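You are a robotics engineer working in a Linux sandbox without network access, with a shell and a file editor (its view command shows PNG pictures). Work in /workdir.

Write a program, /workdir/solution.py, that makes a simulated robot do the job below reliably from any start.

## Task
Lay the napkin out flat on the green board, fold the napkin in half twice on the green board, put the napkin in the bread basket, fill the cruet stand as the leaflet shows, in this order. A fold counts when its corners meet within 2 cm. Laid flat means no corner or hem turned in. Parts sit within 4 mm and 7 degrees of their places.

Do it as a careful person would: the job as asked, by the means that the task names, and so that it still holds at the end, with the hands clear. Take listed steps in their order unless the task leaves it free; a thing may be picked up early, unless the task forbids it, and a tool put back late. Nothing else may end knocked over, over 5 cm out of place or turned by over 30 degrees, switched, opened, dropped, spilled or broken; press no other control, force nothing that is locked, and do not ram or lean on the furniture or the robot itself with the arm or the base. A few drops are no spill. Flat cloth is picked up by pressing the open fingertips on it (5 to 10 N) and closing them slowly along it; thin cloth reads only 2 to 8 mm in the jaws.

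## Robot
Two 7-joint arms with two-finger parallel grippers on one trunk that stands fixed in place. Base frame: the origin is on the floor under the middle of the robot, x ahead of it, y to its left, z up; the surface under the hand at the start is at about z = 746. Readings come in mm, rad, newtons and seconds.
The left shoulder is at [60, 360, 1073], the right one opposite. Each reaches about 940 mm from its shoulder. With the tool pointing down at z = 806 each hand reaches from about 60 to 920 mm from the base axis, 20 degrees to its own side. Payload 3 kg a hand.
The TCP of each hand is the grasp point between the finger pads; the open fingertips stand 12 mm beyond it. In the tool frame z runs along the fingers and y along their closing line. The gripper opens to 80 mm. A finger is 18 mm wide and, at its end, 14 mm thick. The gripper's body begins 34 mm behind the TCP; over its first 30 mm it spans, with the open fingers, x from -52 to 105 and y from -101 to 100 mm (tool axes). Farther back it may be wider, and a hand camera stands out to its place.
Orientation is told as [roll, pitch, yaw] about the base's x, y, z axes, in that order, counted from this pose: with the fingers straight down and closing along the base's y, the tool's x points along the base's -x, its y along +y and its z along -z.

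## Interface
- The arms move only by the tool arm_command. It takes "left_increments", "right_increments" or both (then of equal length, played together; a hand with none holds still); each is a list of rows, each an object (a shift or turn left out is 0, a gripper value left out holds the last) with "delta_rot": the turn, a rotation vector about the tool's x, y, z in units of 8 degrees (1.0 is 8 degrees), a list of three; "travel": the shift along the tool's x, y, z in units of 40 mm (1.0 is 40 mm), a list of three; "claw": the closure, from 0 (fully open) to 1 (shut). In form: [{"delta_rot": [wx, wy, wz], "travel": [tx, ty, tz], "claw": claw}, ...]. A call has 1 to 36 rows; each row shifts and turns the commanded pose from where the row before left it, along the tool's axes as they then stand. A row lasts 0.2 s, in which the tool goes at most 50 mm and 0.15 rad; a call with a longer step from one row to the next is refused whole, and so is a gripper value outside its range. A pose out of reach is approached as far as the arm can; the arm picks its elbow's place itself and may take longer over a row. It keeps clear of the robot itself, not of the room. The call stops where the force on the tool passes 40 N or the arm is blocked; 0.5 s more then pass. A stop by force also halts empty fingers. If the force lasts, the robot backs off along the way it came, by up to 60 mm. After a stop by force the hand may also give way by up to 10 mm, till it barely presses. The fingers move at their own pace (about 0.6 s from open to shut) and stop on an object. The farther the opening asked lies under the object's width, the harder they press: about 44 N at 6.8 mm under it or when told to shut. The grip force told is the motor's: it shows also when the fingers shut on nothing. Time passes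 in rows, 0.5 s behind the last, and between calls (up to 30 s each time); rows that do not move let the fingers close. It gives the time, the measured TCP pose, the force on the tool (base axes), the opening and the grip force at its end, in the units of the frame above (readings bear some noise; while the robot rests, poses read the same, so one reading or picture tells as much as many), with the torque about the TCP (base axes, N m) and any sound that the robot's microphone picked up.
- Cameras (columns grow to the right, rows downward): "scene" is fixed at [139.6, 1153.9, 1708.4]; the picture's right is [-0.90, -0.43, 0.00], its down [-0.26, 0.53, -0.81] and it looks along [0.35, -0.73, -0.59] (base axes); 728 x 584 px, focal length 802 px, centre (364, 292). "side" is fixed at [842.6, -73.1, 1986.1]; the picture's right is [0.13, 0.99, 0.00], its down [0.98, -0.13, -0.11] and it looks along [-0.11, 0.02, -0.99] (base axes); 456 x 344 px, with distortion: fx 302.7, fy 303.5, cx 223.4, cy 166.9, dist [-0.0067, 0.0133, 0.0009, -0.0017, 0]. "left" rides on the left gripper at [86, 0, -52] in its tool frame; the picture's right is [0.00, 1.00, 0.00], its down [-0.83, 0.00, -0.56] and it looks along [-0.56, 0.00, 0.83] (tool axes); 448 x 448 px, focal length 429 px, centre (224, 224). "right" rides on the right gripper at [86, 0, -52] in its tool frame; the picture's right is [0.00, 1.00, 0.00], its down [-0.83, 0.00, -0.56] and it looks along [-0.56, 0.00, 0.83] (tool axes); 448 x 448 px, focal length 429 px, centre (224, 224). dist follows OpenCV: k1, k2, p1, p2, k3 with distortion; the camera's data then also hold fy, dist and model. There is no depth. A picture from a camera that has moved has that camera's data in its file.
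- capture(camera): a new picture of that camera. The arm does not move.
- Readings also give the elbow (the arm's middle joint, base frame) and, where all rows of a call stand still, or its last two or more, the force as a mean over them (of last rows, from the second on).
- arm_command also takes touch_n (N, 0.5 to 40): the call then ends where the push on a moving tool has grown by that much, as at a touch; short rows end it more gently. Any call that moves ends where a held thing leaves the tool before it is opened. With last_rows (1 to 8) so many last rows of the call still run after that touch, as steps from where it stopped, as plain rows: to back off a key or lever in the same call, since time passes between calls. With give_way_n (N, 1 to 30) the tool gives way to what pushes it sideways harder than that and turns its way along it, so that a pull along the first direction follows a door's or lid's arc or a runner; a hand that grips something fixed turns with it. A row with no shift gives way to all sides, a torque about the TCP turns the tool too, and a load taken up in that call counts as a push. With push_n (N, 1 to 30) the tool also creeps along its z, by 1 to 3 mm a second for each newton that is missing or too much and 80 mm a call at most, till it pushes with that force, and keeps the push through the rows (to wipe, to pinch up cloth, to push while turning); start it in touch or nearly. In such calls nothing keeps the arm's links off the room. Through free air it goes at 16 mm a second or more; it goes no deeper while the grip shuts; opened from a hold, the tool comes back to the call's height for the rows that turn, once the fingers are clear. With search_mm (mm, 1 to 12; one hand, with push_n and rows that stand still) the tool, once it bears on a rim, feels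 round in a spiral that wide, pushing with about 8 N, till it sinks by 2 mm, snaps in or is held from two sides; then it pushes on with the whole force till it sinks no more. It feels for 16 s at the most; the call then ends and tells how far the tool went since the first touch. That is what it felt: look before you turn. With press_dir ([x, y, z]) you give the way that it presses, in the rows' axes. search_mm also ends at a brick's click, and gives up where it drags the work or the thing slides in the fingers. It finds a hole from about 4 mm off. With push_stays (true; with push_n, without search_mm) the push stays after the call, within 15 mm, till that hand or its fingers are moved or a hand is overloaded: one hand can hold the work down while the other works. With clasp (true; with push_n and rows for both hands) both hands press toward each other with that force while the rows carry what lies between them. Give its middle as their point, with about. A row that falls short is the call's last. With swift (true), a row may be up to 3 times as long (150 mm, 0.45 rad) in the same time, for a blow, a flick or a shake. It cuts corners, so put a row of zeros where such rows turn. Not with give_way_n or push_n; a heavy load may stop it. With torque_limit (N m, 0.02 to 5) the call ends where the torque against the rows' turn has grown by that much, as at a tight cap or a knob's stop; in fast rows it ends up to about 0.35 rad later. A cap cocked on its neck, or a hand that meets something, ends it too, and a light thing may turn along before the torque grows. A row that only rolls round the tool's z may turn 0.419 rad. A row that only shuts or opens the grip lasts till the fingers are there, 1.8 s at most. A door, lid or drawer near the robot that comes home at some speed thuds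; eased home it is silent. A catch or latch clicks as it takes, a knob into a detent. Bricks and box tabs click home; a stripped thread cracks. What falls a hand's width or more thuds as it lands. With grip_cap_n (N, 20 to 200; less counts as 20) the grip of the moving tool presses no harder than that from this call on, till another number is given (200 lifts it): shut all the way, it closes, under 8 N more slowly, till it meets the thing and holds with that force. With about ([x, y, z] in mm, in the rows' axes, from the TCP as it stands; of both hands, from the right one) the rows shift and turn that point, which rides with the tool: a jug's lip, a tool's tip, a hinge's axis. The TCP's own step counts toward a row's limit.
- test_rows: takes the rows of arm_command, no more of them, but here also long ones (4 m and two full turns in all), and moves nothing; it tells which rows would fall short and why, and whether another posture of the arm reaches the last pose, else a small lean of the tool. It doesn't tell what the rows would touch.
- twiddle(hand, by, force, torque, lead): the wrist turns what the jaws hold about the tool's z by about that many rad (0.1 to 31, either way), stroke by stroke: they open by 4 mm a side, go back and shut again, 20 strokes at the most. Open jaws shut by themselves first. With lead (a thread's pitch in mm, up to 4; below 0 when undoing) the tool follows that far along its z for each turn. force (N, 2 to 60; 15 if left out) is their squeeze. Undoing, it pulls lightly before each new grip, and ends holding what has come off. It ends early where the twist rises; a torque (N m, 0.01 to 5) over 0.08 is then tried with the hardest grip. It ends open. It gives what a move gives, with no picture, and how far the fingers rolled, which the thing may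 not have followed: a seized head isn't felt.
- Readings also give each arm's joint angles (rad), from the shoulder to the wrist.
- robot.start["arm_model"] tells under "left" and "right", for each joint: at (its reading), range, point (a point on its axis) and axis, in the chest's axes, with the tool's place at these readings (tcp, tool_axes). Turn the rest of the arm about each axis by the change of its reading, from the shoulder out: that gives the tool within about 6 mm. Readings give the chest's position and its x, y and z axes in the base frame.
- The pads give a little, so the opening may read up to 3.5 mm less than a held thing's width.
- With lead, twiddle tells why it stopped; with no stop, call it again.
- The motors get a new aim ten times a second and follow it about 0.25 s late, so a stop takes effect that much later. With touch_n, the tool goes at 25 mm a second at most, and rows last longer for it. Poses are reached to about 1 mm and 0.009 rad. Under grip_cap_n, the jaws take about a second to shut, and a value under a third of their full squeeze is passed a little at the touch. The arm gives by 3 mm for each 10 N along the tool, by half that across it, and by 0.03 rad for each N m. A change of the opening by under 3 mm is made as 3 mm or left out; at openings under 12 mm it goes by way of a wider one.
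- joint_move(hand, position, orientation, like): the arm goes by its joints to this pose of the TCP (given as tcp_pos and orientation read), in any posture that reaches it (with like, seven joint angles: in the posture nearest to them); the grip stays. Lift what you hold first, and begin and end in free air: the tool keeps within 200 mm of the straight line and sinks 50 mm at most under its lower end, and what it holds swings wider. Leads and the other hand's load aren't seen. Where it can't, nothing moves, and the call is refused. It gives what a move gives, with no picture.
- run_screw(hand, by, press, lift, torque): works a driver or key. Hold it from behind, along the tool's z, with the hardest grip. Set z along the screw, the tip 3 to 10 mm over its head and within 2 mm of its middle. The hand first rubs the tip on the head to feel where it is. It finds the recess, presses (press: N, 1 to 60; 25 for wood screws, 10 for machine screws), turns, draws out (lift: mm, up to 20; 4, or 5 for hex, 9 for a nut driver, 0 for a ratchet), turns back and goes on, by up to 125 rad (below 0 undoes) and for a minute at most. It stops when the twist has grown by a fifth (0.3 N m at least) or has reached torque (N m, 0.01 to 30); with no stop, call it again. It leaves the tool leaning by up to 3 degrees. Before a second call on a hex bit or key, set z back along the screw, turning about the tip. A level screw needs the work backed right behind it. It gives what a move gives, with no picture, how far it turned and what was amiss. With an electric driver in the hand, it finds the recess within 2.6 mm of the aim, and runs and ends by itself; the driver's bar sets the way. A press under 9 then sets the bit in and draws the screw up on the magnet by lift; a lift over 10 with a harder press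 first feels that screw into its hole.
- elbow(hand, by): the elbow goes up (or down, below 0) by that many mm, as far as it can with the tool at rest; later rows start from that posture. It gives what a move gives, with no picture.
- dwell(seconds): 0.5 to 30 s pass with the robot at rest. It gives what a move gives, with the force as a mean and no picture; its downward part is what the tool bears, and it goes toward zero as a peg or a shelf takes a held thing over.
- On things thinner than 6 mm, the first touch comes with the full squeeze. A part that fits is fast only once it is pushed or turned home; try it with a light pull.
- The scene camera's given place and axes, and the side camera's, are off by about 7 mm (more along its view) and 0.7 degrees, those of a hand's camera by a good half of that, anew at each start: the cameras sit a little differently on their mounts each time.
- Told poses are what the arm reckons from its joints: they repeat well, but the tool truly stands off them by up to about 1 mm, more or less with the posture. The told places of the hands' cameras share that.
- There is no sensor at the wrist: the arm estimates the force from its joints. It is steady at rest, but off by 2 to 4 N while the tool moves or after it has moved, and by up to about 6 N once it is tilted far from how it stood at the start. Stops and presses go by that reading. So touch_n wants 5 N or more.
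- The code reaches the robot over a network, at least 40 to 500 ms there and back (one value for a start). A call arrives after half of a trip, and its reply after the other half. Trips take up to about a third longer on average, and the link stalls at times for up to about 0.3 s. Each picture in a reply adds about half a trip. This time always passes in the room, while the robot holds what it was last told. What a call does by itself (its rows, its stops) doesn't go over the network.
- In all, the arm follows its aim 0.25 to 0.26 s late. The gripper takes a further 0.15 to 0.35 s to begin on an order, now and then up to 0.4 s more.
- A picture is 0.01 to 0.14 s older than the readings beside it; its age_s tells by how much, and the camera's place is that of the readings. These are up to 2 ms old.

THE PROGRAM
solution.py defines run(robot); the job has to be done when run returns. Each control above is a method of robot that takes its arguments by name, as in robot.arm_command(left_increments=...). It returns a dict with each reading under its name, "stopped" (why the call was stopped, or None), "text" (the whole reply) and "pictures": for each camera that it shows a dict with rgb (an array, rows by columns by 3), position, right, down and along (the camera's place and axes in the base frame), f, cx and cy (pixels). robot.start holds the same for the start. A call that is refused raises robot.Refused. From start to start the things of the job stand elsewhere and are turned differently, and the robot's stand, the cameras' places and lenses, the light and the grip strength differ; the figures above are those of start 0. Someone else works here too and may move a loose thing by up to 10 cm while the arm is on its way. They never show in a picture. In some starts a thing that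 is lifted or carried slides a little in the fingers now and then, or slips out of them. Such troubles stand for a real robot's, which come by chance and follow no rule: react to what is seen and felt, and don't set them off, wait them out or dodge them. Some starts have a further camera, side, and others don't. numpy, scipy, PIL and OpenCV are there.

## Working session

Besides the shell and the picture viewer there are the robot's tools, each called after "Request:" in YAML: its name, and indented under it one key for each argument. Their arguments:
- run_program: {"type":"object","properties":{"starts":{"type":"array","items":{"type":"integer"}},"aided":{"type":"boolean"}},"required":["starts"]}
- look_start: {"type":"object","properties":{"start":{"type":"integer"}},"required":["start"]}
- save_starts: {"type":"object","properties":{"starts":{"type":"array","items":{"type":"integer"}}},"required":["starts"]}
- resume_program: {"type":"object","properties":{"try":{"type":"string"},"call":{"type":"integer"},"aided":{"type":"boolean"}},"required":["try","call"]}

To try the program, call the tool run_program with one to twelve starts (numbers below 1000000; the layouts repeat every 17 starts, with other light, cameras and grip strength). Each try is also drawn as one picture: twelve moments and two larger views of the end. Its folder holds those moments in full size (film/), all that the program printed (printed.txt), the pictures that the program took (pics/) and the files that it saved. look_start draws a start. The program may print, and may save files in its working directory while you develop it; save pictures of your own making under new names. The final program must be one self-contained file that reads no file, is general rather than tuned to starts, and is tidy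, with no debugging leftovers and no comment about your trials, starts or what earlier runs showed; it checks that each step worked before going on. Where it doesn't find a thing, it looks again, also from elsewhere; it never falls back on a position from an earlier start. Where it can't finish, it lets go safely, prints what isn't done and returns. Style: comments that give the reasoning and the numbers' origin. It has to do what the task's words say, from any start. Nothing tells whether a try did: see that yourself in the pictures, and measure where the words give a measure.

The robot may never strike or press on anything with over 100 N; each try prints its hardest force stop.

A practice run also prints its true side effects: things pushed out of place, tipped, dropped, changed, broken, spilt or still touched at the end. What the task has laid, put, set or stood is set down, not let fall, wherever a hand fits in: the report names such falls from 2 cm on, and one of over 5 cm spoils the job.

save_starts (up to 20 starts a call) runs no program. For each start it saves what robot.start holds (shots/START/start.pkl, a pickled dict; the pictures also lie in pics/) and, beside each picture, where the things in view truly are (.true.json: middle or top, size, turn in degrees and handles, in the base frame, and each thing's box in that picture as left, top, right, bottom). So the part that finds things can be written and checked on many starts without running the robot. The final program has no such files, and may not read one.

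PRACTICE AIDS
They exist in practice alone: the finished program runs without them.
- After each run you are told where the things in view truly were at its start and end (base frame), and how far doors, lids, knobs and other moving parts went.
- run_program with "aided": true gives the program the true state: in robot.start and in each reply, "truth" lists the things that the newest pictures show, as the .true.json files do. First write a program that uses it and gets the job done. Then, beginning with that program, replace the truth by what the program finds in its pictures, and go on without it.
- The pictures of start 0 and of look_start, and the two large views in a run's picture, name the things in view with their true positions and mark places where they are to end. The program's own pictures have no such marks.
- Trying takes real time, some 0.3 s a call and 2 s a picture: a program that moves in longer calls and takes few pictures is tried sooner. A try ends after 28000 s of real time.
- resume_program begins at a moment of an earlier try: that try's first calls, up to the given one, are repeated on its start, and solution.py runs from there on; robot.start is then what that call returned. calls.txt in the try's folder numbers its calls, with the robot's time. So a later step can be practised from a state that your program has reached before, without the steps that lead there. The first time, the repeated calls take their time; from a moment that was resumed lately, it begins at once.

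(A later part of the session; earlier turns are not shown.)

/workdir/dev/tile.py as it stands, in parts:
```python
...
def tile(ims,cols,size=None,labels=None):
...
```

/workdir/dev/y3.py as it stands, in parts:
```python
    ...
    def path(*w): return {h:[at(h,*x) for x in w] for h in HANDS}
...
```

Request:
run_program:
  starts: [147,148,149,150]

```text
start 147: the program ran to its end; ended at 1766 s after 788 calls; force stops 0; side effects: none; picture: runs/115_start147/film.png
truly, at the start (base frame, mm): napkin middle [501.0, -315.0, 758.0], its own corners [[543.0, -286.0, 740.0], [549.0, -308.0, 755.0], [527.0, -441.0, 741.0], [413.0, -254.0, 741.0]], 28% lying open; green board top [595.0, 40.0, 746.0], turned 90.0 degrees; bread basket top [826.0, -308.0, 745.0], turned -100.0 degrees; cruet stand middle [723.0, 454.0, 796.0], turned -99.0 degrees; oil cruet middle [501.0, 363.0, 810.0], turned 180.0 degrees; chilli oil bottle middle [702.0, 269.0, 789.0], turned 107.0 degrees; vinegar cruet middle [556.0, 277.0, 810.0], turned 19.0 degrees; salt shaker middle [403.0, 345.0, 773.0], turned -177.0 degrees; toothpick holder middle [580.0, 519.0, 771.0], turned 144.0 degrees; pepper shaker middle [436.0, 277.0, 773.0], turned 39.0 degrees; bread basket middle [826.0, -308.0, 760.0], turned -100.0 degrees
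truly, at the end (base frame, mm): napkin middle [851.0, -305.0, 748.0], its own corners [[929.0, -233.0, 747.0], [927.0, -233.0, 749.0], [923.0, -230.0, 755.0], [928.0, -231.0, 746.0]], 25% lying open; green board top [595.0, 40.0, 746.0], turned 90.0 degrees; bread basket top [826.0, -308.0, 745.0], turned -100.0 degrees; cruet stand middle [723.0, 454.0, 796.0], turned -99.0 degrees; oil cruet middle [760.0, 506.0, 818.0], turned 126.0 degrees; chilli oil bottle middle [757.0, 449.0, 797.0], turned 143.0 degrees; vinegar cruet middle [743.0, 394.0, 818.0], turned -23.0 degrees; salt shaker middle [699.0, 513.0, 781.0], turned -33.0 degrees; toothpick holder middle [690.0, 458.0, 779.0], turned -13.0 degrees; pepper shaker middle [683.0, 405.0, 781.0], turned -63.0 degrees

start 148: the program ran to its end; ended at 204 s after 92 calls; force stops 0; side effects: none; picture: runs/115_start148/film.png
truly, at the start (base frame, mm): napkin middle [489.0, -336.0, 758.0], its own corners [[531.0, -301.0, 740.0], [577.0, -352.0, 777.0], [481.0, -399.0, 741.0], [403.0, -241.0, 746.0]], 34% lying open; green board top [545.0, 40.0, 746.0], turned 90.0 degrees; bread basket top [848.0, -286.0, 745.0], turned -88.0 degrees; cruet stand middle [665.0, 361.0, 796.0], turned -85.0 degrees; oil cruet middle [540.0, 432.0, 810.0], turned 86.0 degrees; chilli oil bottle middle [466.0, 407.0, 789.0], turned 167.0 degrees; vinegar cruet middle [604.0, 533.0, 810.0], turned -31.0 degrees; salt shaker middle [392.0, 269.0, 773.0], turned 161.0 degrees; toothpick holder middle [472.0, 266.0, 771.0], turned 77.0 degrees; pepper shaker middle [456.0, 340.0, 773.0], turned -64.0 degrees; bread basket middle [848.0, -286.0, 760.0], turned -88.0 degrees; cruet stand leaflet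 middle [861.0, 413.0, 873.0], turned -91.0 degrees
truly, at the end (base frame, mm): napkin middle [539.0, 289.0, 767.0], its own corners [[369.0, 210.0, 753.0], [428.0, 440.0, 838.0], [511.0, 253.0, 746.0], [590.0, 152.0, 762.0]], 50% lying open; green board top [545.0, 40.0, 746.0], turned 90.0 degrees; cruet stand middle [665.0, 361.0, 796.0], turned -85.0 degrees; oil cruet middle [540.0, 432.0, 810.0], turned 86.0 degrees; chilli oil bottle middle [466.0, 407.0, 789.0], turned 167.0 degrees; vinegar cruet middle [604.0, 533.0, 810.0], turned -31.0 degrees; salt shaker middle [392.0, 269.0, 773.0], turned 161.0 degrees; pepper shaker middle [456.0, 340.0, 773.0], turned -64.0 degrees
Not done: the napkin is not folded and in the bread basket; the cruet stand is not filled. Reason: the napkin lies out of reach

start 149: the program ran to its end; ended at 896 s after 393 calls; force stops 0; side effects: none; picture: runs/115_start149/film.png
truly, at the start (base frame, mm): napkin middle [546.0, -239.0, 755.0], its own corners [[583.0, -184.0, 741.0], [628.0, -329.0, 741.0], [531.0, -365.0, 741.0], [430.0, -168.0, 741.0]], 36% lying open; green board top [595.0, 90.0, 746.0], turned 90.0 degrees; bread basket top [823.0, -304.0, 745.0], turned -77.0 degrees; cruet stand middle [701.0, 411.0, 796.0], turned -15.0 degrees; oil cruet middle [442.0, 412.0, 810.0], turned -151.0 degrees; chilli oil bottle middle [776.0, 553.0, 789.0], turned -111.0 degrees; vinegar cruet middle [550.0, 389.0, 810.0], turned -152.0 degrees; salt shaker middle [478.0, 319.0, 773.0], turned 144.0 degrees; toothpick holder middle [391.0, 322.0, 771.0], turned -107.0 degrees; pepper shaker middle [565.0, 469.0, 773.0], turned 9.0 degrees; bread basket middle [823.0, -304.0, 760.0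], turned -77.0 degrees
truly, at the end (base frame, mm): napkin middle [848.0, -292.0, 747.0], its own corners [[891.0, -193.0, 750.0], [891.0, -194.0, 752.0], [886.0, -195.0, 753.0], [892.0, -193.0, 746.0]], 26% lying open; green board top [595.0, 90.0, 746.0], turned 90.0 degrees; bread basket top [823.0, -304.0, 745.0], turned -77.0 degrees; cruet stand middle [701.0, 411.0, 796.0], turned -15.0 degrees; oil cruet middle [654.0, 455.0, 818.0], turned -127.0 degrees; chilli oil bottle middle [711.0, 445.0, 797.0], turned 135.0 degrees; vinegar cruet middle [762.0, 426.0, 818.0], turned -74.0 degrees; salt shaker middle [641.0, 394.0, 781.0], turned -120.0 degrees; toothpick holder middle [694.0, 381.0, 779.0], turned -156.0 degrees; pepper shaker middle [744.0, 367.0, 781.0], turned -14.0 degrees

start 150: the program ran to its end; ended at 882 s after 392 calls; force stops 0; side effects: none; picture: runs/115_start150/film.png
truly, at the start (base frame, mm): napkin middle [523.0, -334.0, 756.0], its own corners [[582.0, -331.0, 740.0], [606.0, -362.0, 765.0], [470.0, -474.0, 741.0], [446.0, -245.0, 741.0]], 35% lying open; green board top [595.0, 40.0, 746.0], turned 90.0 degrees; bread basket top [860.0, -314.0, 745.0], turned -104.0 degrees; cruet stand middle [758.0, 388.0, 796.0], turned 88.0 degrees; oil cruet middle [506.0, 338.0, 810.0], turned 131.0 degrees; chilli oil bottle middle [643.0, 533.0, 789.0], turned 83.0 degrees; vinegar cruet middle [619.0, 464.0, 810.0], turned -40.0 degrees; salt shaker middle [520.0, 435.0, 773.0], turned 130.0 degrees; toothpick holder middle [592.0, 322.0, 771.0], turned -116.0 degrees; pepper shaker middle [458.0, 436.0, 773.0], turned -139.0 degrees
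truly, at the end (base frame, mm): napkin middle [848.0, -326.0, 747.0], its own corners [[760.0, -383.0, 756.0], [750.0, -379.0, 747.0], [754.0, -378.0, 747.0], [753.0, -378.0, 746.0]], 26% lying open; green board top [595.0, 40.0, 746.0], turned 90.0 degrees; bread basket top [860.0, -314.0, 745.0], turned -104.0 degrees; cruet stand middle [758.0, 388.0, 796.0], turned 88.0 degrees; oil cruet middle [727.0, 334.0, 818.0], turned 83.0 degrees; chilli oil bottle middle [721.0, 389.0, 797.0], turned 148.0 degrees; vinegar cruet middle [730.0, 445.0, 818.0], turned -87.0 degrees; salt shaker middle [788.0, 334.0, 781.0], turned 88.0 degrees; toothpick holder middle [789.0, 388.0, 779.0], turned -86.0 degrees; pepper shaker middle [791.0, 442.0, 781.0], turned -55.0 degrees
```

```bash
cd /workdir; cmp solution.py dev/solution_115.py; tail -14 runs/115_start148/calls.txt | awk '{printf "%s:%s%s ", $1,$2,substr($4,1,1)}'; python - <<'E'
import cv2,glob,numpy as np,os,sys
sys.path.insert(0,'dev'); from tile import tile
fs=sorted(glob.glob('runs/115_start148/pics/*.png'))[-4:]+sorted(glob.glob('runs/115_start148/film/*.png'))[-2:]
cv2.imwrite('view/b.png',tile([np.clip(cv2.imread(f)*1.2,0,255).astype(np.uint8) for f in fs],3,440,[os.path.basename(f) for f in fs]))
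E
```

```text
78:173.0d 79:178.9a 80:181.5a 81:182.7a 82:182.9c 83:183.1c 84:187.6a 85:188.7e 86:192.2a 87:194.3j 88:200.3a 89:200.5c 90:202.9a 91:203.7a 
```

View /workdir/view/b.png

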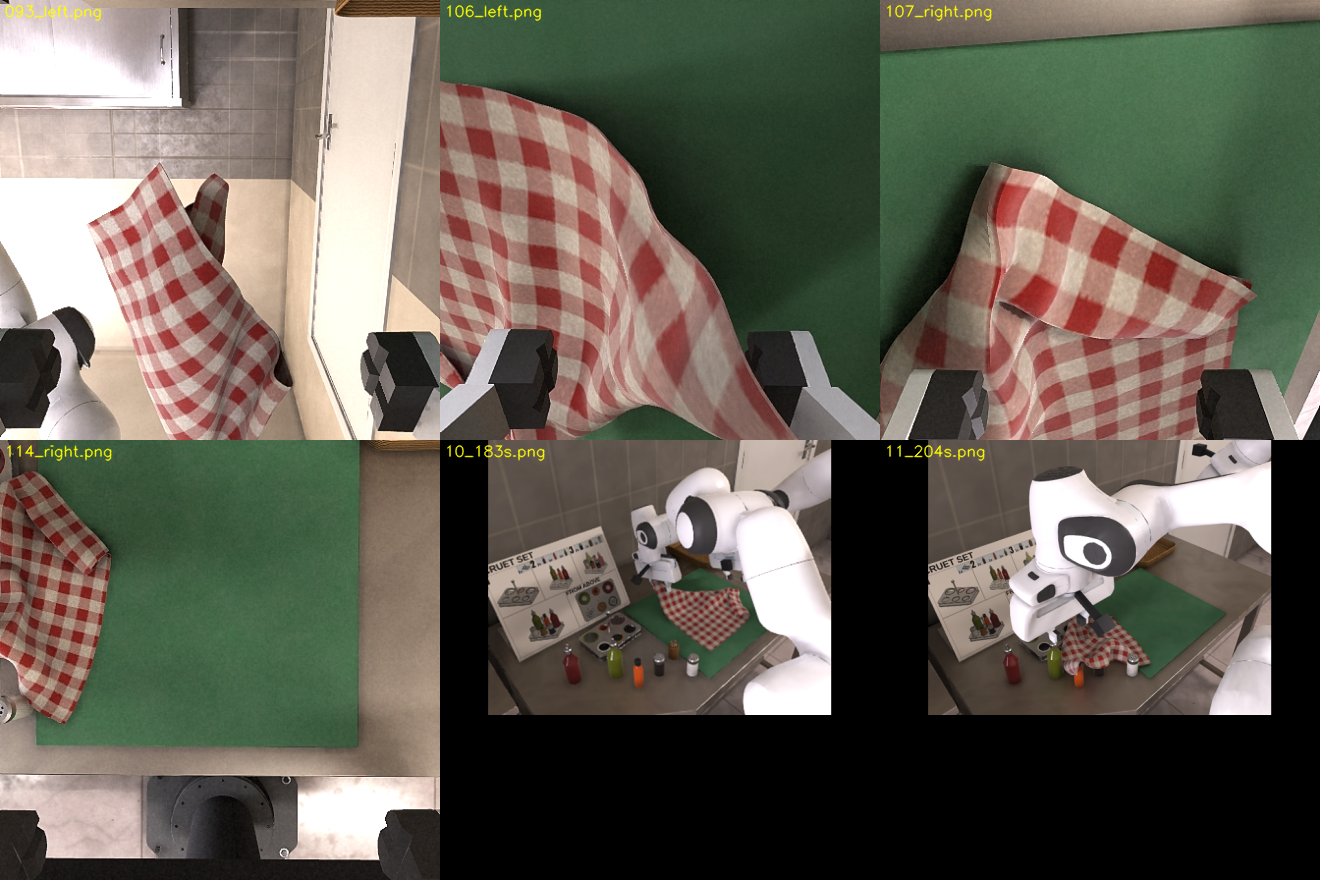

